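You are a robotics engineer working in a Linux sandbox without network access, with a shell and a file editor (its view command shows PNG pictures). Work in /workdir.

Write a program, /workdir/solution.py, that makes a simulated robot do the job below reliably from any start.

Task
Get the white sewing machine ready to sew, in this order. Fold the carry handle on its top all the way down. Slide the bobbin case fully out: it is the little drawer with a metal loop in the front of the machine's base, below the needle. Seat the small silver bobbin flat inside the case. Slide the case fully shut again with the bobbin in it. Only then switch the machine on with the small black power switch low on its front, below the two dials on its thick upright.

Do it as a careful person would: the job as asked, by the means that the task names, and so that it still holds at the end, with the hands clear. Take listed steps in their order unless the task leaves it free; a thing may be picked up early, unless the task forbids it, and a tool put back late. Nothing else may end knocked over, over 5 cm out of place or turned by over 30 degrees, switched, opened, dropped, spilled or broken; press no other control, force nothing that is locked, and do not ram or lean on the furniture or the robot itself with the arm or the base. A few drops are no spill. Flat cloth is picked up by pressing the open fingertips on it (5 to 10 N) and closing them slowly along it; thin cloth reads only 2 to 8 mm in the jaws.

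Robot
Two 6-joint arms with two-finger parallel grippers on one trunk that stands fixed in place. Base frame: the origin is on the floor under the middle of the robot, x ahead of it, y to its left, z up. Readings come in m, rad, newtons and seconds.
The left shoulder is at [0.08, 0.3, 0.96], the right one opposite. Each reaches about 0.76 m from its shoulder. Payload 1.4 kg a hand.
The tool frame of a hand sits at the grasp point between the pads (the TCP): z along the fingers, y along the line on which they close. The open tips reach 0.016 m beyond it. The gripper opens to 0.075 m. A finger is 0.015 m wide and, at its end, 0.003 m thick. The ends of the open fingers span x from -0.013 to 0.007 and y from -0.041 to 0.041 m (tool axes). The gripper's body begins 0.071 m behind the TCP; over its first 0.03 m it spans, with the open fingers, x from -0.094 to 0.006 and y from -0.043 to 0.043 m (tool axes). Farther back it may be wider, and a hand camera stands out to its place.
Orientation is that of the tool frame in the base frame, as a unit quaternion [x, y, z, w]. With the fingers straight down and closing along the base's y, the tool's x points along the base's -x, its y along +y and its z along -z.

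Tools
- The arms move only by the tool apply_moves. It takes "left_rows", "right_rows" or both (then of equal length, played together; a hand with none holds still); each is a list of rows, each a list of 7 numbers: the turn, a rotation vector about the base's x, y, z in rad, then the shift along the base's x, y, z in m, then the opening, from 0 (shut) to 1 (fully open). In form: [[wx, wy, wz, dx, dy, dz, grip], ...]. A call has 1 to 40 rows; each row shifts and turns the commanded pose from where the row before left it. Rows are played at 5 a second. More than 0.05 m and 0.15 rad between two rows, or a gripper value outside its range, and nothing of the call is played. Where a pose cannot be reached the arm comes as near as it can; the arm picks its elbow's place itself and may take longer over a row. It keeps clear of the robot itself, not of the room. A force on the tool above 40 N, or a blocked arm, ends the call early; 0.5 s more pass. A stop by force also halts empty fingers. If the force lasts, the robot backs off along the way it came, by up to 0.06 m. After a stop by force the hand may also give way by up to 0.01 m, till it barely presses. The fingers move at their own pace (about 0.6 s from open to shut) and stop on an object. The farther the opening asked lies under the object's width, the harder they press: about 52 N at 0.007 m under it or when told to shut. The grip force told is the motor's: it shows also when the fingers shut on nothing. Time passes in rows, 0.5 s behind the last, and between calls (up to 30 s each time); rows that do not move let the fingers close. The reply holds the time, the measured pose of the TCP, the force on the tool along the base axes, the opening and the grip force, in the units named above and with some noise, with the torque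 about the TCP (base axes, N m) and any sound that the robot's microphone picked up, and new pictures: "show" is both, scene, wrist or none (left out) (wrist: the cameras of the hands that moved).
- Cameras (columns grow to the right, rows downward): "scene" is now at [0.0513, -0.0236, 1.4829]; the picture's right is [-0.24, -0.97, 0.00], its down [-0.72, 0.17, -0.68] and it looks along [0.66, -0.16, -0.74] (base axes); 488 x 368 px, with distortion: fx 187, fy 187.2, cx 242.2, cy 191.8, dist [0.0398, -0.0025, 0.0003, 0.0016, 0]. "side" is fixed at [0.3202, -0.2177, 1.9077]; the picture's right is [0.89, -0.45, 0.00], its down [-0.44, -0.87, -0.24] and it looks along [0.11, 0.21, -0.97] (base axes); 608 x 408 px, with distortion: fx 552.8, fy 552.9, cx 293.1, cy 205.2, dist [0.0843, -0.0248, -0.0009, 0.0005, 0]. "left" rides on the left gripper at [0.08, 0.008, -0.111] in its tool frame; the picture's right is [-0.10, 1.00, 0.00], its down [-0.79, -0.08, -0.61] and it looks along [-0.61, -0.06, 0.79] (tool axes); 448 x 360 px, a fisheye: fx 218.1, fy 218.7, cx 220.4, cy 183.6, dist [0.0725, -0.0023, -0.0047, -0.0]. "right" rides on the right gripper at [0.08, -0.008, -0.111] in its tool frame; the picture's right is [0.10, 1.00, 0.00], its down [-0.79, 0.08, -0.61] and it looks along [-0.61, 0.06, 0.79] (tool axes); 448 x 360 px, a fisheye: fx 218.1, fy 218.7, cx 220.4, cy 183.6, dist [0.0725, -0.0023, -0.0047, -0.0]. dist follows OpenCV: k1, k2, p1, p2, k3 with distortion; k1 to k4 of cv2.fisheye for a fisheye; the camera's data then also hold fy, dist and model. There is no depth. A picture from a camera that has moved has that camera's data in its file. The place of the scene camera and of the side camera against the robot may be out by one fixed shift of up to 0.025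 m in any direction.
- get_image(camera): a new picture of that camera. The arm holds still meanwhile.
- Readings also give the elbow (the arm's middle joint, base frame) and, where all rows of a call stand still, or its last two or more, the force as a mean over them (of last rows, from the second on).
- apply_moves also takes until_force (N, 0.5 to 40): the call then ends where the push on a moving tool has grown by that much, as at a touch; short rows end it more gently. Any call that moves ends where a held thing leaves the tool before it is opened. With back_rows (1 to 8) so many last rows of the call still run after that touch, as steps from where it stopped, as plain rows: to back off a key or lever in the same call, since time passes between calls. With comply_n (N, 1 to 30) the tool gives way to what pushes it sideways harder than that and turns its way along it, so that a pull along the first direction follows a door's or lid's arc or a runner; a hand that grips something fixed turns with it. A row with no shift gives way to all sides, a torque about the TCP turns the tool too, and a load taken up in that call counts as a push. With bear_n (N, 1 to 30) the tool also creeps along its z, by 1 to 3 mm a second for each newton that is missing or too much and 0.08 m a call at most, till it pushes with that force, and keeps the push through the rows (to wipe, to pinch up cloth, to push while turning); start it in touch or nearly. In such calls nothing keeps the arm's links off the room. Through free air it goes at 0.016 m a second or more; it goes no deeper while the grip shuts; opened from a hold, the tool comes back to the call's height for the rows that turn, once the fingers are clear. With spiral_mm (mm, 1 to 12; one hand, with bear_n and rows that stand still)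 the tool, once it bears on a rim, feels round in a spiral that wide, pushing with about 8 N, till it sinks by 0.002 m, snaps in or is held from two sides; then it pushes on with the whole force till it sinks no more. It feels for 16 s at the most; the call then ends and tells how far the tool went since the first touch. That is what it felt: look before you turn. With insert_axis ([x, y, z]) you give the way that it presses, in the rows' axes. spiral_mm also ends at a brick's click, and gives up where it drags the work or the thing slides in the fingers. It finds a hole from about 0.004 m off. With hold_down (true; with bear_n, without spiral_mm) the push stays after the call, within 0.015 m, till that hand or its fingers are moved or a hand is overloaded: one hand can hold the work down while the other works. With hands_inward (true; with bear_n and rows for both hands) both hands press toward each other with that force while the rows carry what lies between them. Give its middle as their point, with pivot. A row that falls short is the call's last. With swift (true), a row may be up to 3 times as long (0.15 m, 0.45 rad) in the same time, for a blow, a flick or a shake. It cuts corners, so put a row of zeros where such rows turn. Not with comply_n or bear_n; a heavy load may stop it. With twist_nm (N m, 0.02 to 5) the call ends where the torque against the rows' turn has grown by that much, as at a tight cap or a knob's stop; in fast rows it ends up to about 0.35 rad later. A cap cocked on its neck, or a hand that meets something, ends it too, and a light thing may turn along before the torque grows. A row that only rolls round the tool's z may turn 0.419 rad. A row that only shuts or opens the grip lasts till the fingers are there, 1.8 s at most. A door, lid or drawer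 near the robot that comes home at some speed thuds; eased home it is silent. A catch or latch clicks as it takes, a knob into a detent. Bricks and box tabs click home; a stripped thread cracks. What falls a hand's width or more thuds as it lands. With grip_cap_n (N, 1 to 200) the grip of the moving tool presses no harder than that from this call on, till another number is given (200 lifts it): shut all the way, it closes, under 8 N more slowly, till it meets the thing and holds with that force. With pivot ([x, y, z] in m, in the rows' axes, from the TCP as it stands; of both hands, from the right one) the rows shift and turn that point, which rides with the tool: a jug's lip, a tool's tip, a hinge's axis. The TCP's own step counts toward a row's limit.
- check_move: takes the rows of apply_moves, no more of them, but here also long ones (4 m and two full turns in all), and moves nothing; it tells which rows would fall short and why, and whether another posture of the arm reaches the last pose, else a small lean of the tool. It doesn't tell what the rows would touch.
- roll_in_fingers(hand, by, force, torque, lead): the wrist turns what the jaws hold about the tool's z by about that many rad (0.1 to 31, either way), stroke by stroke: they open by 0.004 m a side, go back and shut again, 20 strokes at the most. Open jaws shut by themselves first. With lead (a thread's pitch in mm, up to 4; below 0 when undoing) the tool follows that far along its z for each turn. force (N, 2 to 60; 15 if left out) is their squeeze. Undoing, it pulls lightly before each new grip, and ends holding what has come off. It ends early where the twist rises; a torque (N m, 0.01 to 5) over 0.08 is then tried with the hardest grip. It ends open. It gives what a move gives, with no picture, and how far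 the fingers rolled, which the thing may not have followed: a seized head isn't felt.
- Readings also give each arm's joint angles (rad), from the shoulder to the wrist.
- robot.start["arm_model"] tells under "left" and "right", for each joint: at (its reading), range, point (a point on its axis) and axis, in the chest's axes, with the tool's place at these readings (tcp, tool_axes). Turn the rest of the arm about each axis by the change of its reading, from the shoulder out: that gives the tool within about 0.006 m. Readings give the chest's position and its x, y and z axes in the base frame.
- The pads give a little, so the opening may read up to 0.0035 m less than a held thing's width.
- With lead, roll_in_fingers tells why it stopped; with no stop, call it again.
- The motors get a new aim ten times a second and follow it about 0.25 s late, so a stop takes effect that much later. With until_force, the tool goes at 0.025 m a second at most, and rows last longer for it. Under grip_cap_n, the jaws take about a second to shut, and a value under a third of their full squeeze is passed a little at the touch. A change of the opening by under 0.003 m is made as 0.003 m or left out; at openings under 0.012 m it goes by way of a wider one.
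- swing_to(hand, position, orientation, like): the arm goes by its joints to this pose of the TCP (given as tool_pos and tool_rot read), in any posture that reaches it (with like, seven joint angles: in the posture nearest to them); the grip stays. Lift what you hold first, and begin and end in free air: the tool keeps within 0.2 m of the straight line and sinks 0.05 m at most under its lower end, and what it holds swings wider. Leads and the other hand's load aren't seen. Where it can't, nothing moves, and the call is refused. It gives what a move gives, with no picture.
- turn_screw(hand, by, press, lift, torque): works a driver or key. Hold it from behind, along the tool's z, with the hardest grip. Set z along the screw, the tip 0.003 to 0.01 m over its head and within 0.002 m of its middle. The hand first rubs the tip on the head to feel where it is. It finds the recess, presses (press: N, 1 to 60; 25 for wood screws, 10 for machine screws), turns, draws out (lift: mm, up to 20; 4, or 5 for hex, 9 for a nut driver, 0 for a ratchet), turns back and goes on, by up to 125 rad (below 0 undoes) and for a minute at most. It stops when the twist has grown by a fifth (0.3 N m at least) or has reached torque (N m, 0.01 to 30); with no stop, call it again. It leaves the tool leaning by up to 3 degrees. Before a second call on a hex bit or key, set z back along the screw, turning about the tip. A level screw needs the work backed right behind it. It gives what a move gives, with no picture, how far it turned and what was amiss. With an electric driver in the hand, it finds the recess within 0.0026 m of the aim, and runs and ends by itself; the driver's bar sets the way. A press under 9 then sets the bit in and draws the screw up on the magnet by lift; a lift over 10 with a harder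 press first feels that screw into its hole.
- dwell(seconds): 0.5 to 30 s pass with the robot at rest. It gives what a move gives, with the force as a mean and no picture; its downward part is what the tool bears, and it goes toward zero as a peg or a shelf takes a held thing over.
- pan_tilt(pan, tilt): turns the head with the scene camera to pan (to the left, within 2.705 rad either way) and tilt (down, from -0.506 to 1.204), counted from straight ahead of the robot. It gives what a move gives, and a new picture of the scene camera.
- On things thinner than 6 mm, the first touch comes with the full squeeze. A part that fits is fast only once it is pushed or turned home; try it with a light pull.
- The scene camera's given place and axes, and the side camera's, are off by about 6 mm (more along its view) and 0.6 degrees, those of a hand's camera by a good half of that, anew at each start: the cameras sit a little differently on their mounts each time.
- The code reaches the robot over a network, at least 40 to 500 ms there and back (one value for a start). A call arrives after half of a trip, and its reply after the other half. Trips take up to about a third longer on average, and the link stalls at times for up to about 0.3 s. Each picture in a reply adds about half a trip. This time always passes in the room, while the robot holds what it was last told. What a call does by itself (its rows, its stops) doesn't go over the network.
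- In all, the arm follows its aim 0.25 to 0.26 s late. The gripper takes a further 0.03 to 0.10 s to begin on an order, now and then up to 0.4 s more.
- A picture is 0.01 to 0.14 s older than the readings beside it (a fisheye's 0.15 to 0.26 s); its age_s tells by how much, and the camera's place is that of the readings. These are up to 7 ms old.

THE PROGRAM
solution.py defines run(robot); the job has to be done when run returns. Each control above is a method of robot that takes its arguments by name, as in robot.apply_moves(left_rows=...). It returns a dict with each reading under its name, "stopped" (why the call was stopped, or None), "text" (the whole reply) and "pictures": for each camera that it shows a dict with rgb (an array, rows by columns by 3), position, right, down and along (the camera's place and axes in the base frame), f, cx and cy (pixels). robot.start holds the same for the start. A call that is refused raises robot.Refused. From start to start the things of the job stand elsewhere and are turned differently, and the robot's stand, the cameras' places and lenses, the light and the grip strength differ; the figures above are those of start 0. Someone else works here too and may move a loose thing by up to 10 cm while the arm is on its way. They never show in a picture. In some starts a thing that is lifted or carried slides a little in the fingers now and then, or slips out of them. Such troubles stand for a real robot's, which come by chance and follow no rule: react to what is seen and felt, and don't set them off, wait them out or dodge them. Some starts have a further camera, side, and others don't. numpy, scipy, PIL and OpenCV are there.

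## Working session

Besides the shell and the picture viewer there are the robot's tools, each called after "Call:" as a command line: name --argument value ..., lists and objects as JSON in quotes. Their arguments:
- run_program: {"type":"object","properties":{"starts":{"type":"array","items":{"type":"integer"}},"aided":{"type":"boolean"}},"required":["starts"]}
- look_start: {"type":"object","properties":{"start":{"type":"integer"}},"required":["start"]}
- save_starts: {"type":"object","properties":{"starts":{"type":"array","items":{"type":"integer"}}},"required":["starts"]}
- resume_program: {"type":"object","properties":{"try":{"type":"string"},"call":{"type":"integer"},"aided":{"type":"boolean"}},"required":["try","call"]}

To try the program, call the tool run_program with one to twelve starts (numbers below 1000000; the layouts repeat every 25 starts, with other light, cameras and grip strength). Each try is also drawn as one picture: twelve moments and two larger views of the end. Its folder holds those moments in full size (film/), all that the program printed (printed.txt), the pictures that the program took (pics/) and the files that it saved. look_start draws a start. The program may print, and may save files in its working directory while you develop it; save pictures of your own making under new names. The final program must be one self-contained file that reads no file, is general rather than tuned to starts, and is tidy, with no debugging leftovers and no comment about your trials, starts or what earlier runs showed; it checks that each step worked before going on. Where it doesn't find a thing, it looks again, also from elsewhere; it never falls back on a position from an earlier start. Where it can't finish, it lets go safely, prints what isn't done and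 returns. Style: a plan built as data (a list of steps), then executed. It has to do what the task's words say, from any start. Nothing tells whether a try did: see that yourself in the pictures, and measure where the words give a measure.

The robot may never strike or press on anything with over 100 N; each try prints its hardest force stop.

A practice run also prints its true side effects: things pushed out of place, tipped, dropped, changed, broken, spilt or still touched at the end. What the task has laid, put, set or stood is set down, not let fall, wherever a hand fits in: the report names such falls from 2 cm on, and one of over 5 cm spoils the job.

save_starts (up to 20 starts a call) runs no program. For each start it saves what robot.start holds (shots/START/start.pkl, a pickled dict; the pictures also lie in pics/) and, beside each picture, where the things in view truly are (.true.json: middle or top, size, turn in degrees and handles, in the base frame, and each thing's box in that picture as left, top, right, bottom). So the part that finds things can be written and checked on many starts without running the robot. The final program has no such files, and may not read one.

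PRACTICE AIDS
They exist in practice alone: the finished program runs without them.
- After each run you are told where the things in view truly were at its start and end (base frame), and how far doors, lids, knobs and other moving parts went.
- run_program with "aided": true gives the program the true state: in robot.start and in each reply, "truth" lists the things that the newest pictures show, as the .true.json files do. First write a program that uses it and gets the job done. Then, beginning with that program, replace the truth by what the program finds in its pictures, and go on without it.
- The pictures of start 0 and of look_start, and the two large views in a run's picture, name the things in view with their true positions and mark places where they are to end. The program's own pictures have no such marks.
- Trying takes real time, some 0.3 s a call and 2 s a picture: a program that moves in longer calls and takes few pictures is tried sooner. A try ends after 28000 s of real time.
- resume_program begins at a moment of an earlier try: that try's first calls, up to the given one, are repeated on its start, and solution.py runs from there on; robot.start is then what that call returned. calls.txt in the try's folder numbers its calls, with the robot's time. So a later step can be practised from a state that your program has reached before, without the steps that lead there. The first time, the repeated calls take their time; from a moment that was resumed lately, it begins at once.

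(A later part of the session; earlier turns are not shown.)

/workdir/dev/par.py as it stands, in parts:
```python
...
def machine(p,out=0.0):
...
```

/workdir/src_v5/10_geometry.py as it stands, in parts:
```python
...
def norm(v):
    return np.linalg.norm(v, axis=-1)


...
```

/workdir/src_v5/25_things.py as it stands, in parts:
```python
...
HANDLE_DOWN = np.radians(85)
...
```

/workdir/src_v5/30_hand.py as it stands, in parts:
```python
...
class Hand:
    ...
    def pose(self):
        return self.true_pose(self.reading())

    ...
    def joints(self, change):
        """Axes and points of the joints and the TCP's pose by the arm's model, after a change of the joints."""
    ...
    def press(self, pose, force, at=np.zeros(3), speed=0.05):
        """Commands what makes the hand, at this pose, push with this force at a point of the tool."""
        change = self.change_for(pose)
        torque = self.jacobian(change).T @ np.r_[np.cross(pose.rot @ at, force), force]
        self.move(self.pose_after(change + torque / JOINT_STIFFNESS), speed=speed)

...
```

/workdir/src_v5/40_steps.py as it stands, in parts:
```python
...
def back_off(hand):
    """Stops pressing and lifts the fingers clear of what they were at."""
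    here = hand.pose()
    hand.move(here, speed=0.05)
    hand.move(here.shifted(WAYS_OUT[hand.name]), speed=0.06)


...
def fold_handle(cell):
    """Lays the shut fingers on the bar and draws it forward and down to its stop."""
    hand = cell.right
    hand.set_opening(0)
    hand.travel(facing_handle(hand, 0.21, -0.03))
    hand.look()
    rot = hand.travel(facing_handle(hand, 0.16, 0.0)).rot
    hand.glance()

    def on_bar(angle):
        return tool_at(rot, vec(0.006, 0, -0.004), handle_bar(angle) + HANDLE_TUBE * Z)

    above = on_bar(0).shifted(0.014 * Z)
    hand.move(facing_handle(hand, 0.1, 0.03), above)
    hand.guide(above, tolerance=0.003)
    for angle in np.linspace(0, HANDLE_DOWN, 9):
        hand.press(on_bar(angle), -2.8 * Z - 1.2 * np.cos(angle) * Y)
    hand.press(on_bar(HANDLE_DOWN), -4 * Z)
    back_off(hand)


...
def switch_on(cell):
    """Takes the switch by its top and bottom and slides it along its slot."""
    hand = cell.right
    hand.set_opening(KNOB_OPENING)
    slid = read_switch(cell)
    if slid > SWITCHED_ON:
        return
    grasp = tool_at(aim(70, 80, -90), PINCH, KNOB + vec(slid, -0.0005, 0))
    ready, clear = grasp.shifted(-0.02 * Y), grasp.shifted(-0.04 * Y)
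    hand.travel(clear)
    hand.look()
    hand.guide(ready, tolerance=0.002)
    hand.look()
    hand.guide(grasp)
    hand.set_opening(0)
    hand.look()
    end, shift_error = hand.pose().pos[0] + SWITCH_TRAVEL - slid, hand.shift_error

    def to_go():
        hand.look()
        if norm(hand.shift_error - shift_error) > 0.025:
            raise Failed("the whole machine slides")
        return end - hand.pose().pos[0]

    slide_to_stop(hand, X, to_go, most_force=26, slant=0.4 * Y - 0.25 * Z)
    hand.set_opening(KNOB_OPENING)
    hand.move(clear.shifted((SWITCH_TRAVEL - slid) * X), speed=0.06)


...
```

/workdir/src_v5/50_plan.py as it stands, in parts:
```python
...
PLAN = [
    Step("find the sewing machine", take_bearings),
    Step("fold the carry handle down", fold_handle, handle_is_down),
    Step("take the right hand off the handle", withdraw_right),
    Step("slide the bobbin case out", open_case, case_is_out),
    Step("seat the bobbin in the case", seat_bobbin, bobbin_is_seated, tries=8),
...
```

```bash
cd /workdir; python3 - <<'E'
import re,numpy as np,glob
for d in sorted(glob.glob('/workdir/runs/02[26]*')):
    L=open(d+'/printed.txt').read()
    s=L[L.index('== switch'):]
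    s=s[s.index('press'):]
    tot=np.zeros(3); out=[]
    for l in s.split('\n'):
        if 'open' in l: break
        m=re.search(r'press([\d.]+)',l)
        if m: f=float(m.group(1))
        m=re.search(r'look .* d\[([^\]]*)\]',l)
        if m: tot+=np.array(m.group(1).split(),float); out.append((f,round(np.linalg.norm(tot),1)))
    print(d.split('/')[-1],out[len(out)//2],out[-4],out[-1],tot.round(1))
E
```

```text
022_start205 (12.2, np.float64(8.0)) (17.7, np.float64(10.1)) (19.9, np.float64(11.3)) [-9.2  6.5  0.7]
022_start311 (10.0, np.float64(6.4)) (14.4, np.float64(7.7)) (16.6, np.float64(8.8)) [-7.1  5.1  0.9]
022_start418 (11.1, np.float64(6.3)) (16.6, np.float64(7.6)) (18.8, np.float64(8.4)) [-7.4  3.9 -0.2]
022_start533 (10.0, np.float64(7.0)) (13.3, np.float64(8.2)) (15.5, np.float64(9.0)) [-7.2  5.4  0.3]
022_start645 (11.1, np.float64(7.0)) (15.5, np.float64(7.9)) (17.7, np.float64(9.0)) [-6.9  5.6  1.6]
022_start759 (8.8, np.float64(6.0)) (12.2, np.float64(6.9)) (13.3, np.float64(8.2)) [-6.5  4.9  0.6]
022_start872 (10.0, np.float64(6.6)) (13.3, np.float64(7.8)) (14.4, np.float64(8.5)) [-7.   4.8 -0.2]
022_start990 (11.1, np.float64(6.9)) (16.6, np.float64(9.1)) (19.9, np.float64(10.5)) [-8.6  5.9  0.7]
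026_start1016 (8.8, np.float64(5.5)) (12.2, np.float64(6.6)) (13.3, np.float64(7.0)) [-6.5  2.4  0.6]
026_start1114 (13.3, np.float64(7.1)) (19.9, np.float64(9.4)) (23.2, np.float64(10.4)) [-7.9  6.7 -0.1]
026_start1221 (12.2, np.float64(7.2)) (17.7, np.float64(9.1)) (21.0, np.float64(10.3)) [-8.7  5.5  0.1]
026_start1323 (14.4, np.float64(7.5)) (23.2, np.float64(10.1)) (26.5, np.float64(10.9)) [-8.5  6.9  0.1]
026_start1424 (11.1, np.float64(6.6)) (15.5, np.float64(8.0)) (17.7, np.float64(8.9)) [-6.6  5.8  1.2]
026_start1517 (10.0, np.float64(6.4)) (14.4, np.float64(7.5)) (16.6, np.float64(8.9)) [-6.8  5.7 -0.2]
026_start1619 (11.1, np.float64(6.3)) (16.6, np.float64(7.9)) (19.9, np.float64(8.9)) [-7.   5.4  0.6]
026_start1702 (10.0, np.float64(6.2)) (14.4, np.float64(8.2)) (16.6, np.float64(8.9)) [-7.3  5.   0.3]
```

```bash
cd /workdir; python3 - <<'E'
import re,numpy as np,glob
for d in sorted(glob.glob('/workdir/runs/0[12]*')):
    try: L=open(d+'/printed.txt').read()
    except: continue
    if '== fold' not in L or '== take the right hand off the handle' not in L: continue
    s=L[L.index('== fold'):L.index('== take the right hand off the handle')]
    H=[re.search(r'\| H([-\d.]+)',l) for l in s.split('\n') if 'press' in l]
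    miss=[re.search(r'miss\[([^\]]*)\]',l) for l in s.split('\n') if 'press' in l]
    rd=re.findall(r'read handle_edges (\S+)',s)
    print(d.split('/')[-1].ljust(16),[round(float(h.group(1))) for h in H if h] or [round(float(m.group(1).split()[2])) for m in miss],rd)
E
```

```text
013_start1       [0, 2, 13, 22, 32, 42, 52, 78, 85, 85] ['84.3']
013_start12      [0, 2, 11, 22, 31, 40, 48, 59, 85, 85] ['84.3']
013_start23      [0, 4, 14, 25, 35, 44, 54, 78, 85, 85] ['85.7']
013_start30      [0, 2, 12, 21, 30, 38, 47, 53, 83, 85] ['84.3']
014_start23      [0, 2, 12, 23, 33, 41, 49, 64, 85, 85] ['84.3']
014_start30      [0, 3, 14, 22, 31, 40, 48, 65, 85, 85] ['84.3']
014_start41      [0, 3, 12, 22, 31, 39, 47, 54, 83, 85] ['84.3']
014_start45      [0, 1, 12, 20, 30, 40, 49, 58, 85, 85] ['85.7']
014_start58      [0, 3, 13, 24, 34, 43, 52, 70, 85, 85] ['84.3']
014_start67      [0, 4, 15, 24, 33, 43, 52, 70, 85, 85] ['84.3']
015_start48      [0, 2, 10, 22, 31, 38, 47, 61, 85, 85] ['85.7']
015_start52      [0, 6, 15, 26, 36, 46, 56, 85, 85, 85] ['84.3']
015_start62      [0, 3, 13, 23, 33, 43, 52, 68, 85, 85] ['84.3']
015_start64      [0, 4, 13, 23, 33, 40, 49, 70, 85, 85] ['85.7']
015_start66      [0, 2, 12, 22, 31, 40, 48, 56, 85, 85] ['84.3']
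015_start69      [0, 2, 12, 21, 30, 38, 46, 52, 84, 85] ['84.3']
015_start74      [0, 2, 14, 24, 34, 41, 57, 85, 85, 85] ['84.3']
015_start91      [0, 1, 11, 20, 28, 38, 46, 55, 85, 85] ['84.3']
017_start114     [0, 2, 13, 24, 33, 42, 51, 70, 85, 85] ['85.7']
017_start1149    [0, 3, 14, 22, 33, 41, 52, 76, 85, 85] ['84.3']
017_start2012    [0, 3, 13, 24, 34, 42, 51, 75, 85, 85] ['84.3']
017_start3020    [0, 2, 12, 22, 34, 42, 53, 79, 85, 85] ['84.3']
017_start45008   [0, 2, 12, 22, 32, 41, 49, 59, 85, 85] ['84.3']
017_start60017   [0, 5, 15, 26, 36, 46, 57, 83, 85, 85] ['84.3']
017_start700005  [0, 3, 12, 23, 33, 41, 49, 66, 85, 85] ['84.3']
017_start800010  [0, 4, 14, 24, 33, 42, 53, 74, 85, 85] ['84.3']
020_start103     [0, 2, 13, 22, 31, 40, 49, 68, 85, 85] ['85.7']
020_start104     [0, 2, 13, 23, 33, 42, 50, 64, 85, 85] ['84.3']
020_start107     [0, 2, 10, 20, 29, 39, 48, 57, 85, 85] ['84.3']
020_start121     [0, 5, 16, 26, 36, 46, 57, 85, 85, 85] ['84.3']
021_start103     [0, 3, 14, 24, 32, 40, 51, 70, 85, 85] ['85.7']
021_start107     [0, 1, 10, 20, 30, 39, 47, 55, 85, 85] ['84.3']
021_start121     [0, 4, 15, 26, 35, 46, 57, 85, 85, 85] ['84.3']
022_start205     [-1, 0, 2, 2, 4, 6, 8, 4, 0, 0] ['84.3']
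022_start311     [-1, 0, 1, 3, 4, 6, 7, 1, 0, 0] ['84.3']
022_start418     [-1, -1, 1, 2, 4, 5, 7, 1, 0, 0] ['84.3']
022_start533     [-1, 0, 1, 3, 4, 6, 8, 3, 0, -1] ['84.3']
022_start645     [-1, 0, 1, 3, 4, 7, 9, 6, 0, -1] ['84.3']
022_start759     [-1, 0, 1, 3, 4, 6, 8, 5, 0, 0] ['84.3']
022_start872     [-2, -1, 0, 1, 3, 4, 6, -4, -1, -1] ['84.3']
022_start990     [-2, 0, 1, 3, 5, 7, 8, 6, 0, -1] ['84.3']
026_start1016    [0, 0, 2, 4, 6, 8, 10, 14, 1, 0] ['84.3']
026_start1114    [0, 1, 2, 3, 4, 4, 2, -6, 1, 0] ['84.3']
026_start1221    [-2, 0, 1, 2, 4, 5, 6, -7, 0, -1] ['85.7']
026_start1323    [0, 1, 2, 3, 5, 7, 8, 2, 1, 0] ['85.7']
026_start1424    [0, 1, 2, 3, 4, 6, 7, -6, 0, -1] ['85.7']
026_start1517    [-1, 0, 1, 3, 4, 6, 8, 7, 1, 0] ['84.3']
026_start1619    [-1, 0, 1, 2, 4, 4, 6, -1, 0, 0] ['84.3']
026_start1702    [-1, 0, 1, 3, 5, 8, 10, 14, 5, 0] ['84.3']
```

```bash
cd /workdir; python3 - <<'E'
p='src/40_steps.py'; s=open(p).read()
s=s.replace("most_force=26, slant","most_force=32, slant")
s=s.replace('''    hand.press(on_bar(HANDLE_DOWN), -4 * Z)
    back_off(hand)''','''    for force in (4, 5, 6):
        hand.press(on_bar(HANDLE_DOWN), -force * Z)
        if hand.pose().pos[2] < on_bar(HANDLE_DOWN).pos[2] + 0.003:
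            break
    back_off(hand)''')
open(p,'w').write(s)
p='src/10_geometry.py'; s=open(p).read()
if not s.startswith('"""'):
    s='''"""Gets the sewing machine ready to sew: handle down, bobbin into its case, power on.

The head camera finds the machine. Each hand then places itself by fitting the
machine's edges in its own camera, and pushes by leading its soft joints. The
steps and their checks are listed in PLAN, near the end.
"""

'''+s
open(p,'w').write(s)
E
for f in src/[1-8]*.py; do tail -c 50 $f | tail -1 >/dev/null; done
python3 - <<'E'
import glob,re,ast,collections
parts=[open(f).read().strip('\n') for f in sorted(glob.glob('/workdir/src/[1-8]*.py'))]
src='\n\n\n'.join(parts)+'\n'
open('/workdir/dev/final.py','w').write(src)
t=ast.parse(src)
defs=[]
for n in ast.walk(t):
    if isinstance(n,(ast.FunctionDef,ast.ClassDef)): defs.append(n.name)
for n in t.body:
    if isinstance(n,ast.Assign):
        for x in ast.walk(n.targets[0]):
            if isinstance(x,ast.Name): defs.append(x.id)
words=collections.Counter(re.findall(r'\w+',src))
print('once only:',[d for d in defs if words[d]<2])
# unused locals / args
for n in ast.walk(t):
    if isinstance(n,ast.FunctionDef):
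        st={x.id for x in ast.walk(n) if isinstance(x,ast.Name) and isinstance(x.ctx,ast.Store)}|{a.arg for a in n.args.args}
        ld={x.id for x in ast.walk(n) if isinstance(x,ast.Name) and isinstance(x.ctx,ast.Load)}
        u=st-ld-{'_'}
        if u: print(n.name,u)
print('long:',[(i+1,len(l)) for i,l in enumerate(src.split('\n')) if len(l)>120], 'lines',src.count('\n'))
print([ (i+1,l) for i,l in enumerate(src.split('\n')) if re.search(r'truth|open\(|pickle|debug|trial|start \d',l)])
E
python3 -m pyflakes dev/final.py 2>&1 | head; python3 -m pycodestyle --max-line-length=120 dev/final.py 2>&1 | head
```

```text
once only: ['run', '__matmul__']
long: [] lines 1502
[]
python3.13: No module named pyflakes
python3.13: No module named pycodestyle
```

```bash
cd /workdir; cp dev/final.py solution.py; python3 -c "import solution; print([s.goal for s in solution.PLAN])"; rm -rf src_v6; cp -r src src_v6; md5sum solution.py
```

```text
['find the sewing machine', 'fold the carry handle down', 'take the right hand off the handle', 'slide the bobbin case out', 'seat the bobbin in the case', 'slide the bobbin case shut', 'take the left hand off the case', 'switch the machine on', 'take the right hand off the switch']
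1d51292ac7b2b0903aa3fbf58f852b03  solution.py
```

Call:
run_program --starts '[31000,42003,53004,64006,75007,86010,97012,108013,219016,330021,441001,552019]'

```text
start 31000: the program ran to its end; ended at 196 s after 232 calls; force stops 0; side effects: none; picture: runs/027_start31000/film.png
truly, at the start (base frame, m): sewing machine carry handle middle [0.583, -0.018, 1.095], turned to 0.0 degrees (shut 0.0, open 85.0); bobbin case middle [0.436, 0.019, 0.806], slid to 0.0 (shut 0.0, open 0.052); bobbin middle [0.282, 0.194, 0.776], turned -61.0 degrees; sewing machine bobbin case top [0.445, 0.028, 0.803], turned -45.0 degrees; sewing machine length dial middle [0.621, -0.178, 0.92], turned to 100.0 degrees (shut 0.0, open 150.0); presser foot lever middle [0.504, 0.053, 0.898], slid to 0.0 (shut 0.0, open 0.012); sewing machine start key middle [0.437, 0.041, 0.955], slid to -0.0 (shut 0.0, open 0.003); sewing machine stitch dial middle [0.62, -0.179, 0.995], turned to 0.0 degrees (shut 0.0, open 110.0); sewing machine reverse key middle [0.462, 0.016, 0.955], slid to -0.0 (shut 0.0, open 0.003); sewing machine tension dial middle [0.493, -0.03, 1.02], turned to 50.0 degrees (shut 0.0, open 100.0); sewing machine middle [0.58, -0.028, 0.916], turned -45.0 degrees; sewing machine plug middle [0.749, -0.296, 0.88], turned -135.0 degrees; sewing machine handwheel middle [0.733, -0.181, 0.995], turned to 0.0 degrees (shut 0.0, open 360.0); sewing machine cord middle [0.76, -0.232, 0.789]; thread spool middle [0.682, -0.081, 1.09], turned 135.0 degrees
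truly, at the end (base frame, m): sewing machine carry handle middle [0.562, -0.04, 1.067], turned to 85.0 degrees (shut 0.0, open 85.0); bobbin case middle [0.436, 0.019, 0.806], slid to 0.0 (shut 0.0, open 0.052); bobbin middle [0.447, 0.027, 0.809], turned -80.0 degrees; sewing machine bobbin case top [0.445, 0.028, 0.803], turned -45.0 degrees; sewing machine power middle [0.646, -0.195, 0.865], slid to 0.01 (shut 0.0, open 0.01); sewing machine start key middle [0.437, 0.041, 0.955], slid to -0.0 (shut 0.0, open 0.003); sewing machine reverse key middle [0.462, 0.016, 0.955], slid to -0.0 (shut 0.0, open 0.003); presser foot lever middle [0.505, 0.053, 0.897], slid to 0.0006 (shut 0.0, open 0.012); sewing machine length dial middle [0.621, -0.178, 0.92], turned to 100.0 degrees (shut 0.0, open 150.0); sewing machine tension dial middle [0.493, -0.03, 1.02], turned to 50.0 degrees (shut 0.0, open 100.0); sewing machine stitch dial middle [0.62, -0.179, 0.995], turned to 0.0 degrees (shut 0.0, open 110.0); sewing machine middle [0.58, -0.028, 0.916], turned -45.0 degrees; sewing machine handwheel middle [0.733, -0.181, 0.995], turned to -0.0 degrees (shut 0.0, open 360.0); sewing machine plug middle [0.749, -0.296, 0.88], turned -135.0 degrees; thread spool middle [0.682, -0.081, 1.09], turned 135.0 degrees; sewing machine cord middle [0.76, -0.232, 0.789]
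truly, parts that move: sewing machine carry handle turns from 0 (shut) to 85 (open) degrees: 0 at the start, 0 to 85 on the way, 85 at the end; bobbin case slides from 0 (shut) to 52 (open) mm: 0 at the start, 0 to 52 on the way, 0 at the end; sewing machine length dial turns from 0 (shut) to 150 (open) degrees: 100 at the start, 100 to 100 on the way, 100 at the end; presser foot lever slides from 0 (shut) to 12 (open) mm: 0 at the start, 0 to 0.6 on the way, 0.6 at the end; sewing machine start key slides from 0 (shut) to 3 (open) mm: -0 at the start, -0 to -0 on the way, -0 at the end; sewing machine stitch dial turns from 0 (shut) to 110 (open) degrees: 0 at the start, 0 to 0 on the way, 0 at the end; sewing machine reverse key slides from 0 (shut) to 3 (open) mm: -0 at the start, -0 to -0 on the way, -0 at the end; sewing machine tension dial turns from 0 (shut) to 100 (open) degrees: 50 at the start, 50 to 50 on the way, 50 at the end
The sewing machine is ready to sew.

start 42003: the program ran to its end; ended at 253 s after 235 calls; force stops 0; side effects: none; picture: runs/027_start42003/film.png
truly, at the start (base frame, m): sewing machine carry handle middle [0.583, -0.018, 1.095], turned to 0.0 degrees (shut 0.0, open 85.0); bobbin case middle [0.436, 0.019, 0.806], slid to 0.0 (shut 0.0, open 0.052); bobbin middle [0.291, 0.177, 0.776], turned -42.0 degrees; sewing machine bobbin case top [0.445, 0.028, 0.803], turned -45.0 degrees; sewing machine length dial middle [0.621, -0.178, 0.92], turned to 100.0 degrees (shut 0.0, open 150.0); presser foot lever middle [0.504, 0.053, 0.898], slid to 0.0 (shut 0.0, open 0.012); sewing machine start key middle [0.437, 0.041, 0.955], slid to -0.0 (shut 0.0, open 0.003); sewing machine stitch dial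 middle [0.62, -0.179, 0.995], turned to 0.0 degrees (shut 0.0, open 110.0); sewing machine reverse key middle [0.462, 0.016, 0.955], slid to -0.0 (shut 0.0, open 0.003); sewing machine tension dial middle [0.493, -0.03, 1.02], turned to 50.0 degrees (shut 0.0, open 100.0); sewing machine middle [0.58, -0.028, 0.916], turned -45.0 degrees; sewing machine plug middle [0.749, -0.296, 0.88], turned -135.0 degrees; sewing machine handwheel middle [0.733, -0.181, 0.995], turned to 0.0 degrees (shut 0.0, open 360.0); sewing machine cord middle [0.76, -0.232, 0.789]; thread spool middle [0.682, -0.081, 1.09], turned 135.0 degrees
truly, at the end (base frame, m): sewing machine carry handle middle [0.562, -0.04, 1.067], turned to 85.0 degrees (shut 0.0, open 85.0); bobbin case middle [0.436, 0.019, 0.806], slid to 0.0 (shut 0.0, open 0.052); bobbin middle [0.445, 0.027, 0.809], turned -61.0 degrees; sewing machine bobbin case top [0.445, 0.028, 0.803], turned -45.0 degrees; sewing machine power middle [0.646, -0.195, 0.865], slid to 0.01 (shut 0.0, open 0.01); sewing machine start key middle [0.437, 0.041, 0.955], slid to -0.0 (shut 0.0, open 0.003); sewing machine reverse key middle [0.462, 0.016, 0.955], slid to -0.0 (shut 0.0, open 0.003); presser foot lever middle [0.505, 0.053, 0.897], slid to 0.0008 (shut 0.0, open 0.012); sewing machine length dial middle [0.621, -0.179, 0.92], turned to 100.0 degrees (shut 0.0, open 150.0); sewing machine stitch dial middle [0.621, -0.179, 0.995], turned to 0.0 degrees (shut 0.0, open 110.0); sewing machine tension dial middle [0.493, -0.03, 1.02], turned to 50.0 degrees (shut 0.0, open 100.0); sewing machine middle [0.58, -0.028, 0.916], turned -45.0 degrees; sewing machine plug middle [0.749, -0.296, 0.88], turned -135.0 degrees; sewing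 machine handwheel middle [0.733, -0.181, 0.995], turned to -0.0 degrees (shut 0.0, open 360.0); thread spool middle [0.682, -0.081, 1.09], turned 135.0 degrees; sewing machine cord middle [0.76, -0.232, 0.789]
truly, parts that move: sewing machine carry handle turns from 0 (shut) to 85 (open) degrees: 0 at the start, 0 to 85 on the way, 85 at the end; bobbin case slides from 0 (shut) to 52 (open) mm: 0 at the start, 0 to 52 on the way, 0 at the end; sewing machine length dial turns from 0 (shut) to 150 (open) degrees: 100 at the start, 100 to 100 on the way, 100 at the end; presser foot lever slides from 0 (shut) to 12 (open) mm: 0 at the start, 0 to 0.8 on the way, 0.8 at the end; sewing machine start key slides from 0 (shut) to 3 (open) mm: -0 at the start, -0 to -0 on the way, -0 at the end; sewing machine stitch dial turns from 0 (shut) to 110 (open) degrees: 0 at the start, 0 to 0 on the way, 0 at the end; sewing machine reverse key slides from 0 (shut) to 3 (open) mm: -0 at the start, -0 to -0 on the way, -0 at the end; sewing machine tension dial turns from 0 (shut) to 100 (open) degrees: 50 at the start, 50 to 50 on the way, 50 at the end
The sewing machine is ready to sew.

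start 53004: the program ran to its end; ended at 201 s after 250 calls; force stops 0; side effects: none; picture: runs/027_start53004/film.png
truly, at the start (base frame, m): sewing machine carry handle middle [0.583, -0.018, 1.095], turned to 0.0 degrees (shut 0.0, open 85.0); bobbin case middle [0.436, 0.019, 0.806], slid to 0.0 (shut 0.0, open 0.052); bobbin middle [0.286, 0.205, 0.776], turned 80.0 degrees; sewing machine bobbin case top [0.445, 0.028, 0.803], turned -45.0 degrees; sewing machine length dial middle [0.621, -0.178, 0.92], turned to 100.0 degrees (shut 0.0, open 150.0); presser foot lever middle [0.504, 0.053, 0.898], slid to 0.0 (shut 0.0, open 0.012); sewing machine start key middle [0.437, 0.041, 0.955], slid to -0.0 (shut 0.0, open 0.003); sewing machine stitch dial middle [0.62, -0.179, 0.995], turned to 0.0 degrees (shut 0.0, open 110.0); sewing machine reverse key middle [0.462, 0.016, 0.955], slid to -0.0 (shut 0.0, open 0.003); sewing machine tension dial middle [0.493, -0.03, 1.02], turned to 50.0 degrees (shut 0.0, open 100.0); sewing machine middle [0.58, -0.028, 0.916], turned -45.0 degrees; sewing machine plug middle [0.749, -0.296, 0.88], turned -135.0 degrees; sewing machine handwheel middle [0.733, -0.181, 0.995], turned to 0.0 degrees (shut 0.0, open 360.0); sewing machine cord middle [0.76, -0.232, 0.789]; thread spool middle [0.682, -0.081, 1.09], turned 135.0 degrees
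truly, at the end (base frame, m): sewing machine carry handle middle [0.562, -0.04, 1.067], turned to 85.0 degrees (shut 0.0, open 85.0); bobbin case middle [0.436, 0.019, 0.806], slid to 0.0 (shut 0.0, open 0.052); bobbin middle [0.445, 0.028, 0.809], turned 69.0 degrees; sewing machine bobbin case top [0.446, 0.028, 0.803], turned -45.0 degrees; sewing machine power middle [0.646, -0.195, 0.865], slid to 0.01 (shut 0.0, open 0.01); sewing machine start key middle [0.437, 0.041, 0.955], slid to -0.0 (shut 0.0, open 0.003); sewing machine reverse key middle [0.462, 0.016, 0.955], slid to -0.0 (shut 0.0, open 0.003); presser foot lever middle [0.505, 0.053, 0.897], slid to 0.0006 (shut 0.0, open 0.012); sewing machine length dial middle [0.621, -0.179, 0.92], turned to 100.0 degrees (shut 0.0, open 150.0); sewing machine stitch dial middle [0.621, -0.179, 0.995], turned to 0.0 degrees (shut 0.0, open 110.0); sewing machine tension dial middle [0.493, -0.03, 1.02], turned to 50.0 degrees (shut 0.0, open 100.0); sewing machine middle [0.58, -0.028, 0.916], turned -45.0 degrees; sewing machine plug middle [0.749, -0.296, 0.88], turned -135.0 degrees; sewing machine handwheel middle [0.733, -0.181, 0.995], turned to -0.0 degrees (shut 0.0, open 360.0); thread spool middle [0.682, -0.081, 1.09], turned 135.0 degrees; sewing machine cord middle [0.76, -0.232, 0.789]
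truly, parts that move: sewing machine carry handle turns from 0 (shut) to 85 (open) degrees: 0 at the start, 0 to 85 on the way, 85 at the end; bobbin case slides from 0 (shut) to 52 (open) mm: 0 at the start, 0 to 52 on the way, 0 at the end; sewing machine length dial turns from 0 (shut) to 150 (open) degrees: 100 at the start, 100 to 100 on the way, 100 at the end; presser foot lever slides from 0 (shut) to 12 (open) mm: 0 at the start, 0 to 0.6 on the way, 0.6 at the end; sewing machine start key slides from 0 (shut) to 3 (open) mm: -0 at the start, -0 to -0 on the way, -0 at the end; sewing machine stitch dial turns from 0 (shut) to 110 (open) degrees: 0 at the start, 0 to 0 on the way, 0 at the end; sewing machine reverse key slides from 0 (shut) to 3 (open) mm: -0 at the start, -0 to -0 on the way, -0 at the end; sewing machine tension dial turns from 0 (shut) to 100 (open) degrees: 50 at the start, 50 to 50 on the way, 50 at the end
The sewing machine is ready to sew.

start 64006: the program ran to its end; ended at 249 s after 243 calls; force stops 0; side effects: none; picture: runs/027_start64006/film.png
truly, at the start (base frame, m): sewing machine carry handle middle [0.583, -0.018, 1.095], turned to 0.0 degrees (shut 0.0, open 85.0); bobbin case middle [0.436, 0.019, 0.806], slid to 0.0 (shut 0.0, open 0.052); bobbin middle [0.315, 0.162, 0.776], turned -126.0 degrees; sewing machine bobbin case top [0.445, 0.028, 0.803], turned -45.0 degrees; sewing machine length dial middle [0.621, -0.178, 0.92], turned to 100.0 degrees (shut 0.0, open 150.0); presser foot lever middle [0.504, 0.053, 0.898], slid to 0.0 (shut 0.0, open 0.012); sewing machine start key middle [0.437, 0.041, 0.955], slid to -0.0 (shut 0.0, open 0.003); sewing machine stitch dial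 middle [0.62, -0.179, 0.995], turned to 0.0 degrees (shut 0.0, open 110.0); sewing machine reverse key middle [0.462, 0.016, 0.955], slid to -0.0 (shut 0.0, open 0.003); sewing machine tension dial middle [0.493, -0.03, 1.02], turned to 50.0 degrees (shut 0.0, open 100.0); sewing machine middle [0.58, -0.028, 0.916], turned -45.0 degrees; sewing machine plug middle [0.749, -0.296, 0.88], turned -135.0 degrees; sewing machine handwheel middle [0.733, -0.181, 0.995], turned to 0.0 degrees (shut 0.0, open 360.0); sewing machine cord middle [0.76, -0.232, 0.789]; thread spool middle [0.682, -0.081, 1.09], turned 135.0 degrees
truly, at the end (base frame, m): sewing machine carry handle middle [0.562, -0.04, 1.067], turned to 85.0 degrees (shut 0.0, open 85.0); bobbin case middle [0.436, 0.019, 0.806], slid to 0.0 (shut 0.0, open 0.052); bobbin middle [0.444, 0.029, 0.809], turned -145.0 degrees; sewing machine bobbin case top [0.446, 0.028, 0.803], turned -45.0 degrees; sewing machine power middle [0.646, -0.195, 0.865], slid to 0.01 (shut 0.0, open 0.01); sewing machine start key middle [0.437, 0.041, 0.955], slid to -0.0 (shut 0.0, open 0.003); sewing machine reverse key middle [0.462, 0.016, 0.955], slid to -0.0 (shut 0.0, open 0.003); presser foot lever middle [0.505, 0.053, 0.897], slid to 0.0008 (shut 0.0, open 0.012); sewing machine length dial middle [0.621, -0.178, 0.92], turned to 100.0 degrees (shut 0.0, open 150.0); sewing machine stitch dial middle [0.621, -0.179, 0.995], turned to 0.0 degrees (shut 0.0, open 110.0); sewing machine tension dial middle [0.493, -0.03, 1.02], turned to 50.0 degrees (shut 0.0, open 100.0); sewing machine middle [0.58, -0.028, 0.916], turned -45.0 degrees; sewing machine plug middle [0.749, -0.296, 0.88], turned -135.0 degrees; sewing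 machine handwheel middle [0.733, -0.181, 0.995], turned to -0.0 degrees (shut 0.0, open 360.0); thread spool middle [0.682, -0.081, 1.09], turned 135.0 degrees; sewing machine cord middle [0.76, -0.232, 0.789]
truly, parts that move: sewing machine carry handle turns from 0 (shut) to 85 (open) degrees: 0 at the start, 0 to 85 on the way, 85 at the end; bobbin case slides from 0 (shut) to 52 (open) mm: 0 at the start, 0 to 52 on the way, 0 at the end; sewing machine length dial turns from 0 (shut) to 150 (open) degrees: 100 at the start, 100 to 100 on the way, 100 at the end; presser foot lever slides from 0 (shut) to 12 (open) mm: 0 at the start, 0 to 0.8 on the way, 0.8 at the end; sewing machine start key slides from 0 (shut) to 3 (open) mm: -0 at the start, -0 to -0 on the way, -0 at the end; sewing machine stitch dial turns from 0 (shut) to 110 (open) degrees: 0 at the start, 0 to 0 on the way, 0 at the end; sewing machine reverse key slides from 0 (shut) to 3 (open) mm: -0 at the start, -0 to -0 on the way, -0 at the end; sewing machine tension dial turns from 0 (shut) to 100 (open) degrees: 50 at the start, 50 to 50 on the way, 50 at the end
The sewing machine is ready to sew.

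start 75007: the program ran to its end; ended at 206 s after 238 calls; force stops 0; side effects: none; picture: runs/027_start75007/film.png
truly, at the start (base frame, m): sewing machine carry handle middle [0.583, -0.018, 1.095], turned to 0.0 degrees (shut 0.0, open 85.0); bobbin case middle [0.436, 0.019, 0.806], slid to 0.0 (shut 0.0, open 0.052); bobbin middle [0.327, 0.154, 0.776], turned 118.0 degrees; sewing machine bobbin case top [0.445, 0.028, 0.803], turned -45.0 degrees; sewing machine length dial middle [0.621, -0.178, 0.92], turned to 100.0 degrees (shut 0.0, open 150.0); presser foot lever middle [0.504, 0.053, 0.898], slid to 0.0 (shut 0.0, open 0.012); sewing machine start key middle [0.437, 0.041, 0.955], slid to -0.0 (shut 0.0, open 0.003); sewing machine stitch dial middle [0.62, -0.179, 0.995], turned to 0.0 degrees (shut 0.0, open 110.0); sewing machine reverse key middle [0.462, 0.016, 0.955], slid to -0.0 (shut 0.0, open 0.003); sewing machine tension dial middle [0.493, -0.03, 1.02], turned to 50.0 degrees (shut 0.0, open 100.0); sewing machine middle [0.58, -0.028, 0.916], turned -45.0 degrees; sewing machine plug middle [0.749, -0.296, 0.88], turned -135.0 degrees; sewing machine handwheel middle [0.733, -0.181, 0.995], turned to 0.0 degrees (shut 0.0, open 360.0); sewing machine cord middle [0.76, -0.232, 0.789]; thread spool middle [0.682, -0.081, 1.09], turned 135.0 degrees
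truly, at the end (base frame, m): sewing machine carry handle middle [0.562, -0.04, 1.067], turned to 85.0 degrees (shut 0.0, open 85.0); bobbin case middle [0.436, 0.019, 0.806], slid to 0.0 (shut 0.0, open 0.052); bobbin middle [0.447, 0.028, 0.809], turned 99.0 degrees; sewing machine bobbin case top [0.446, 0.028, 0.803], turned -45.0 degrees; sewing machine power middle [0.646, -0.195, 0.865], slid to 0.01 (shut 0.0, open 0.01); sewing machine start key middle [0.437, 0.041, 0.955], slid to -0.0 (shut 0.0, open 0.003); sewing machine reverse key middle [0.462, 0.016, 0.955], slid to -0.0 (shut 0.0, open 0.003); presser foot lever middle [0.505, 0.053, 0.897], slid to 0.0007 (shut 0.0, open 0.012); sewing machine length dial middle [0.621, -0.179, 0.92], turned to 100.0 degrees (shut 0.0, open 150.0); sewing machine stitch dial middle [0.621, -0.179, 0.995], turned to 0.0 degrees (shut 0.0, open 110.0); sewing machine tension dial middle [0.493, -0.03, 1.02], turned to 50.0 degrees (shut 0.0, open 100.0); sewing machine middle [0.58, -0.028, 0.916], turned -45.0 degrees; sewing machine plug middle [0.749, -0.296, 0.88], turned -135.0 degrees; sewing machine handwheel middle [0.733, -0.181, 0.995], turned to -0.0 degrees (shut 0.0, open 360.0); thread spool middle [0.682, -0.081, 1.09], turned 135.0 degrees; sewing machine cord middle [0.76, -0.232, 0.789]
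truly, parts that move: sewing machine carry handle turns from 0 (shut) to 85 (open) degrees: 0 at the start, 0 to 85 on the way, 85 at the end; bobbin case slides from 0 (shut) to 52 (open) mm: 0 at the start, 0 to 52 on the way, 0 at the end; sewing machine length dial turns from 0 (shut) to 150 (open) degrees: 100 at the start, 100 to 100 on the way, 100 at the end; presser foot lever slides from 0 (shut) to 12 (open) mm: 0 at the start, 0 to 0.7 on the way, 0.7 at the end; sewing machine start key slides from 0 (shut) to 3 (open) mm: -0 at the start, -0 to -0 on the way, -0 at the end; sewing machine stitch dial turns from 0 (shut) to 110 (open) degrees: 0 at the start, 0 to 0 on the way, 0 at the end; sewing machine reverse key slides from 0 (shut) to 3 (open) mm: -0 at the start, -0 to -0 on the way, -0 at the end; sewing machine tension dial turns from 0 (shut) to 100 (open) degrees: 50 at the start, 50 to 50 on the way, 50 at the end
The sewing machine is ready to sew.

start 86010: the program ran to its end; ended at 263 s after 233 calls; force stops 0; side effects: none; picture: runs/027_start86010/film.png
truly, at the start (base frame, m): sewing machine carry handle middle [0.583, -0.018, 1.095], turned to 0.0 degrees (shut 0.0, open 85.0); bobbin case middle [0.436, 0.019, 0.806], slid to 0.0 (shut 0.0, open 0.052); bobbin middle [0.32, 0.149, 0.776], turned 94.0 degrees; sewing machine bobbin case top [0.445, 0.028, 0.803], turned -45.0 degrees; sewing machine length dial middle [0.621, -0.178, 0.92], turned to 100.0 degrees (shut 0.0, open 150.0); presser foot lever middle [0.504, 0.053, 0.898], slid to 0.0 (shut 0.0, open 0.012); sewing machine start key middle [0.437, 0.041, 0.955], slid to -0.0 (shut 0.0, open 0.003); sewing machine stitch dial middle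 [0.62, -0.179, 0.995], turned to 0.0 degrees (shut 0.0, open 110.0); sewing machine reverse key middle [0.462, 0.016, 0.955], slid to -0.0 (shut 0.0, open 0.003); sewing machine tension dial middle [0.493, -0.03, 1.02], turned to 50.0 degrees (shut 0.0, open 100.0); sewing machine middle [0.58, -0.028, 0.916], turned -45.0 degrees; sewing machine plug middle [0.749, -0.296, 0.88], turned -135.0 degrees; sewing machine handwheel middle [0.733, -0.181, 0.995], turned to 0.0 degrees (shut 0.0, open 360.0); sewing machine cord middle [0.76, -0.232, 0.789]; thread spool middle [0.682, -0.081, 1.09], turned 135.0 degrees
truly, at the end (base frame, m): sewing machine carry handle middle [0.562, -0.04, 1.067], turned to 85.0 degrees (shut 0.0, open 85.0); bobbin case middle [0.436, 0.019, 0.806], slid to 0.0 (shut 0.0, open 0.052); bobbin middle [0.445, 0.03, 0.809], turned 78.0 degrees; sewing machine bobbin case top [0.446, 0.028, 0.803], turned -45.0 degrees; sewing machine power middle [0.646, -0.195, 0.865], slid to 0.01 (shut 0.0, open 0.01); sewing machine start key middle [0.437, 0.041, 0.955], slid to -0.0 (shut 0.0, open 0.003); sewing machine reverse key middle [0.462, 0.016, 0.955], slid to -0.0 (shut 0.0, open 0.003); presser foot lever middle [0.505, 0.053, 0.897], slid to 0.0009 (shut 0.0, open 0.012); sewing machine length dial middle [0.621, -0.178, 0.92], turned to 100.0 degrees (shut 0.0, open 150.0); sewing machine stitch dial middle [0.621, -0.179, 0.995], turned to 0.0 degrees (shut 0.0, open 110.0); sewing machine tension dial middle [0.493, -0.03, 1.02], turned to 50.0 degrees (shut 0.0, open 100.0); sewing machine middle [0.58, -0.028, 0.916], turned -45.0 degrees; sewing machine handwheel middle [0.733, -0.181, 0.995], turned to -0.0 degrees (shut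 0.0, open 360.0); sewing machine plug middle [0.749, -0.296, 0.88], turned -135.0 degrees; thread spool middle [0.682, -0.081, 1.09], turned 135.0 degrees; sewing machine cord middle [0.76, -0.232, 0.789]
truly, parts that move: sewing machine carry handle turns from 0 (shut) to 85 (open) degrees: 0 at the start, 0 to 85 on the way, 85 at the end; bobbin case slides from 0 (shut) to 52 (open) mm: 0 at the start, 0 to 52 on the way, 0 at the end; sewing machine length dial turns from 0 (shut) to 150 (open) degrees: 100 at the start, 100 to 100 on the way, 100 at the end; presser foot lever slides from 0 (shut) to 12 (open) mm: 0 at the start, 0 to 0.9 on the way, 0.9 at the end; sewing machine start key slides from 0 (shut) to 3 (open) mm: -0 at the start, -0 to -0 on the way, -0 at the end; sewing machine stitch dial turns from 0 (shut) to 110 (open) degrees: 0 at the start, 0 to 0 on the way, 0 at the end; sewing machine reverse key slides from 0 (shut) to 3 (open) mm: -0 at the start, -0 to -0 on the way, -0 at the end; sewing machine tension dial turns from 0 (shut) to 100 (open) degrees: 50 at the start, 50 to 50 on the way, 50 at the end
The sewing machine is ready to sew.

start 97012: the program ran to its end; ended at 243 s after 286 calls; force stops 0; side effects: none; picture: runs/027_start97012/film.png
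truly, at the start (base frame, m): sewing machine carry handle middle [0.583, -0.018, 1.095], turned to 0.0 degrees (shut 0.0, open 85.0); bobbin case middle [0.436, 0.019, 0.806], slid to 0.0 (shut 0.0, open 0.052); bobbin middle [0.243, 0.248, 0.776], turned 168.0 degrees; sewing machine bobbin case top [0.445, 0.028, 0.803], turned -45.0 degrees; sewing machine length dial middle [0.621, -0.178, 0.92], turned to 100.0 degrees (shut 0.0, open 150.0); presser foot lever middle [0.504, 0.053, 0.898], slid to 0.0 (shut 0.0, open 0.012); sewing machine start key middle [0.437, 0.041, 0.955], slid to -0.0 (shut 0.0, open 0.003); sewing machine stitch dial middle [0.62, -0.179, 0.995], turned to 0.0 degrees (shut 0.0, open 110.0); sewing machine reverse key middle [0.462, 0.016, 0.955], slid to -0.0 (shut 0.0, open 0.003); sewing machine tension dial middle [0.493, -0.03, 1.02], turned to 50.0 degrees (shut 0.0, open 100.0); sewing machine middle [0.58, -0.028, 0.916], turned -45.0 degrees; sewing machine plug middle [0.749, -0.296, 0.88], turned -135.0 degrees; sewing machine handwheel middle [0.733, -0.181, 0.995], turned to 0.0 degrees (shut 0.0, open 360.0); sewing machine cord middle [0.76, -0.232, 0.789]; thread spool middle [0.682, -0.081, 1.09], turned 135.0 degrees
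truly, at the end (base frame, m): sewing machine carry handle middle [0.562, -0.04, 1.067], turned to 85.0 degrees (shut 0.0, open 85.0); bobbin case middle [0.436, 0.019, 0.806], slid to 0.0 (shut 0.0, open 0.052); bobbin middle [0.446, 0.029, 0.809], turned 135.0 degrees; sewing machine bobbin case top [0.446, 0.028, 0.803], turned -45.0 degrees; sewing machine power middle [0.646, -0.195, 0.865], slid to 0.01 (shut 0.0, open 0.01); sewing machine start key middle [0.437, 0.041, 0.955], slid to -0.0 (shut 0.0, open 0.003); sewing machine reverse key middle [0.462, 0.016, 0.955], slid to -0.0 (shut 0.0, open 0.003); presser foot lever middle [0.505, 0.053, 0.897], slid to 0.0007 (shut 0.0, open 0.012); sewing machine length dial middle [0.621, -0.178, 0.92], turned to 100.0 degrees (shut 0.0, open 150.0); sewing machine stitch dial middle [0.621, -0.179, 0.995], turned to 0.0 degrees (shut 0.0, open 110.0); sewing machine tension dial middle [0.493, -0.03, 1.02], turned to 50.0 degrees (shut 0.0, open 100.0); sewing machine middle [0.58, -0.028, 0.916], turned -45.0 degrees; sewing machine plug middle [0.749, -0.296, 0.88], turned -135.0 degrees; sewing machine handwheel middle [0.733, -0.181, 0.995], turned to 0.0 degrees (shut 0.0, open 360.0); thread spool middle [0.682, -0.081, 1.09], turned 135.0 degrees; sewing machine cord middle [0.76, -0.232, 0.789]
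truly, parts that move: sewing machine carry handle turns from 0 (shut) to 85 (open) degrees: 0 at the start, 0 to 85 on the way, 85 at the end; bobbin case slides from 0 (shut) to 52 (open) mm: 0 at the start, 0 to 52 on the way, 0 at the end; sewing machine length dial turns from 0 (shut) to 150 (open) degrees: 100 at the start, 100 to 100 on the way, 100 at the end; presser foot lever slides from 0 (shut) to 12 (open) mm: 0 at the start, 0 to 0.7 on the way, 0.7 at the end; sewing machine start key slides from 0 (shut) to 3 (open) mm: -0 at the start, -0 to -0 on the way, -0 at the end; sewing machine stitch dial turns from 0 (shut) to 110 (open) degrees: 0 at the start, 0 to 0 on the way, 0 at the end; sewing machine reverse key slides from 0 (shut) to 3 (open) mm: -0 at the start, -0 to -0 on the way, -0 at the end; sewing machine tension dial turns from 0 (shut) to 100 (open) degrees: 50 at the start, 50 to 50 on the way, 50 at the end
The sewing machine is ready to sew.

start 108013: the program ran to its end; ended at 213 s after 236 calls; force stops 0; side effects: none; picture: runs/027_start108013/film.png
truly, at the start (base frame, m): sewing machine carry handle middle [0.583, -0.018, 1.095], turned to 0.0 degrees (shut 0.0, open 85.0); bobbin case middle [0.436, 0.019, 0.806], slid to 0.0 (shut 0.0, open 0.052); bobbin middle [0.288, 0.192, 0.776], turned -109.0 degrees; sewing machine bobbin case top [0.445, 0.028, 0.803], turned -45.0 degrees; sewing machine power middle [0.639, -0.188, 0.865], slid to 0.0 (shut 0.0, open 0.01); sewing machine length dial middle [0.621, -0.178, 0.92], turned to 100.0 degrees (shut 0.0, open 150.0); presser foot lever middle [0.504, 0.053, 0.898], slid to 0.0 (shut 0.0, open 0.012); sewing machine start key middle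 [0.437, 0.041, 0.955], slid to -0.0 (shut 0.0, open 0.003); sewing machine stitch dial middle [0.62, -0.179, 0.995], turned to 0.0 degrees (shut 0.0, open 110.0); sewing machine reverse key middle [0.462, 0.016, 0.955], slid to -0.0 (shut 0.0, open 0.003); sewing machine tension dial middle [0.493, -0.03, 1.02], turned to 50.0 degrees (shut 0.0, open 100.0); sewing machine middle [0.58, -0.028, 0.916], turned -45.0 degrees; sewing machine plug middle [0.749, -0.296, 0.88], turned -135.0 degrees; sewing machine handwheel middle [0.733, -0.181, 0.995], turned to 0.0 degrees (shut 0.0, open 360.0); sewing machine cord middle [0.76, -0.232, 0.789]; thread spool middle [0.682, -0.081, 1.09], turned 135.0 degrees
truly, at the end (base frame, m): sewing machine carry handle middle [0.562, -0.04, 1.067], turned to 85.0 degrees (shut 0.0, open 85.0); bobbin case middle [0.436, 0.019, 0.806], slid to 0.0 (shut 0.0, open 0.052); bobbin middle [0.443, 0.027, 0.809], turned -118.0 degrees; sewing machine bobbin case top [0.445, 0.028, 0.803], turned -45.0 degrees; sewing machine power middle [0.646, -0.195, 0.865], slid to 0.0099 (shut 0.0, open 0.01); sewing machine start key middle [0.437, 0.041, 0.955], slid to -0.0 (shut 0.0, open 0.003); sewing machine reverse key middle [0.462, 0.016, 0.955], slid to -0.0 (shut 0.0, open 0.003); presser foot lever middle [0.504, 0.053, 0.897], slid to 0.0007 (shut 0.0, open 0.012); sewing machine length dial middle [0.621, -0.178, 0.92], turned to 100.0 degrees (shut 0.0, open 150.0); sewing machine stitch dial middle [0.621, -0.179, 0.995], turned to 0.0 degrees (shut 0.0, open 110.0); sewing machine tension dial middle [0.493, -0.03, 1.02], turned to 50.0 degrees (shut 0.0, open 100.0); sewing machine middle [0.58, -0.028, 0.916], turned -45.0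 degrees; sewing machine plug middle [0.749, -0.296, 0.88], turned -135.0 degrees; sewing machine handwheel middle [0.733, -0.181, 0.995], turned to -0.0 degrees (shut 0.0, open 360.0); thread spool middle [0.682, -0.081, 1.09], turned 135.0 degrees; sewing machine cord middle [0.76, -0.232, 0.789]
truly, parts that move: sewing machine carry handle turns from 0 (shut) to 85 (open) degrees: 0 at the start, 0 to 85 on the way, 85 at the end; bobbin case slides from 0 (shut) to 52 (open) mm: 0 at the start, 0 to 52 on the way, 0 at the end; sewing machine power slides from 0 (shut) to 10 (open) mm: 0 at the start, 0 to 10 on the way, 9.9 at the end; sewing machine length dial turns from 0 (shut) to 150 (open) degrees: 100 at the start, 100 to 100 on the way, 100 at the end; presser foot lever slides from 0 (shut) to 12 (open) mm: 0 at the start, 0 to 0.7 on the way, 0.7 at the end; sewing machine start key slides from 0 (shut) to 3 (open) mm: -0 at the start, -0 to -0 on the way, -0 at the end; sewing machine stitch dial turns from 0 (shut) to 110 (open) degrees: 0 at the start, 0 to 0 on the way, 0 at the end; sewing machine reverse key slides from 0 (shut) to 3 (open) mm: -0 at the start, -0 to -0 on the way, -0 at the end
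The sewing machine is ready to sew.

start 219016: the program ran to its end; ended at 203 s after 241 calls; force stops 0; side effects: none; picture: runs/027_start219016/film.png
truly, at the start (base frame, m): sewing machine carry handle middle [0.513, 0.053, 1.095], turned to 0.0 degrees (shut 0.0, open 85.0); bobbin case middle [0.366, 0.09, 0.806], slid to 0.0 (shut 0.0, open 0.052); bobbin middle [0.275, 0.22, 0.776], turned -75.0 degrees; sewing machine bobbin case top [0.375, 0.099, 0.803], turned -45.0 degrees; sewing machine power middle [0.568, -0.118, 0.865], slid to 0.0 (shut 0.0, open 0.01); presser foot lever middle [0.434, 0.124, 0.898], slid to 0.0 (shut 0.0, open 0.012); sewing machine start key middle [0.366, 0.112, 0.955], slid to -0.0 (shut 0.0, open 0.003); sewing machine reverse key middle [0.391, 0.087, 0.955], slid to -0.0 (shut 0.0, open 0.003); sewing machine length dial middle [0.55, -0.108, 0.92], turned to 100.0 degrees (shut 0.0, open 150.0); sewing machine tension dial middle [0.423, 0.041, 1.02], turned to 50.0 degrees (shut 0.0, open 100.0); sewing machine middle [0.509, 0.042, 0.916], turned -45.0 degrees; sewing machine stitch dial middle [0.55, -0.108, 0.995], turned to 0.0 degrees (shut 0.0, open 110.0); sewing machine plug middle [0.678, -0.226, 0.88], turned -135.0 degrees; sewing machine handwheel middle [0.662, -0.111, 0.995], turned to 0.0 degrees (shut 0.0, open 360.0); sewing machine cord middle [0.689, -0.162, 0.789]; thread spool middle [0.612, -0.011, 1.09], turned 135.0 degrees
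truly, at the end (base frame, m): sewing machine carry handle middle [0.491, 0.031, 1.067], turned to 85.0 degrees (shut 0.0, open 85.0); bobbin case middle [0.366, 0.09, 0.806], slid to 0.0 (shut 0.0, open 0.052); bobbin middle [0.374, 0.099, 0.809], turned -77.0 degrees; sewing machine bobbin case top [0.375, 0.099, 0.803], turned -45.0 degrees; sewing machine power middle [0.575, -0.125, 0.865], slid to 0.01 (shut 0.0, open 0.01); sewing machine start key middle [0.366, 0.112, 0.955], slid to -0.0 (shut 0.0, open 0.003); sewing machine reverse key middle [0.391, 0.087, 0.955], slid to -0.0 (shut 0.0, open 0.003); presser foot lever middle [0.434, 0.124, 0.897], slid to 0.0006 (shut 0.0, open 0.012); sewing machine length dial middle [0.55, -0.108, 0.92], turned to 100.0 degrees (shut 0.0, open 150.0); sewing machine stitch dial middle [0.55, -0.108, 0.995], turned to 0.0 degrees (shut 0.0, open 110.0); sewing machine tension dial middle [0.423, 0.041, 1.02], turned to 50.0 degrees (shut 0.0, open 100.0); sewing machine middle [0.509, 0.042, 0.916], turned -45.0 degrees; sewing machine plug middle [0.678, -0.226, 0.88], turned -135.0 degrees; sewing machine handwheel middle [0.662, -0.111, 0.995], turned to -0.0 degrees (shut 0.0, open 360.0); thread spool middle [0.612, -0.011, 1.09], turned 135.0 degrees; sewing machine cord middle [0.689, -0.162, 0.789]
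truly, parts that move: sewing machine carry handle turns from 0 (shut) to 85 (open) degrees: 0 at the start, 0 to 85 on the way, 85 at the end; bobbin case slides from 0 (shut) to 52 (open) mm: 0 at the start, 0 to 52 on the way, 0 at the end; sewing machine power slides from 0 (shut) to 10 (open) mm: 0 at the start, 0 to 10 on the way, 10 at the end; presser foot lever slides from 0 (shut) to 12 (open) mm: 0 at the start, 0 to 0.6 on the way, 0.6 at the end; sewing machine start key slides from 0 (shut) to 3 (open) mm: -0 at the start, -0 to -0 on the way, -0 at the end; sewing machine reverse key slides from 0 (shut) to 3 (open) mm: -0 at the start, -0 to -0 on the way, -0 at the end; sewing machine length dial turns from 0 (shut) to 150 (open) degrees: 100 at the start, 100 to 100 on the way, 100 at the end; sewing machine tension dial turns from 0 (shut) to 100 (open) degrees: 50 at the start, 50 to 50 on the way, 50 at the end
Trouble with 'slide the bobbin case out': the left hand was stopped: out of reach.
The sewing machine is ready to sew.

start 330021: the program ran to its end; ended at 202 s after 246 calls; force stops 0; side effects: none; picture: runs/027_start330021/film.png
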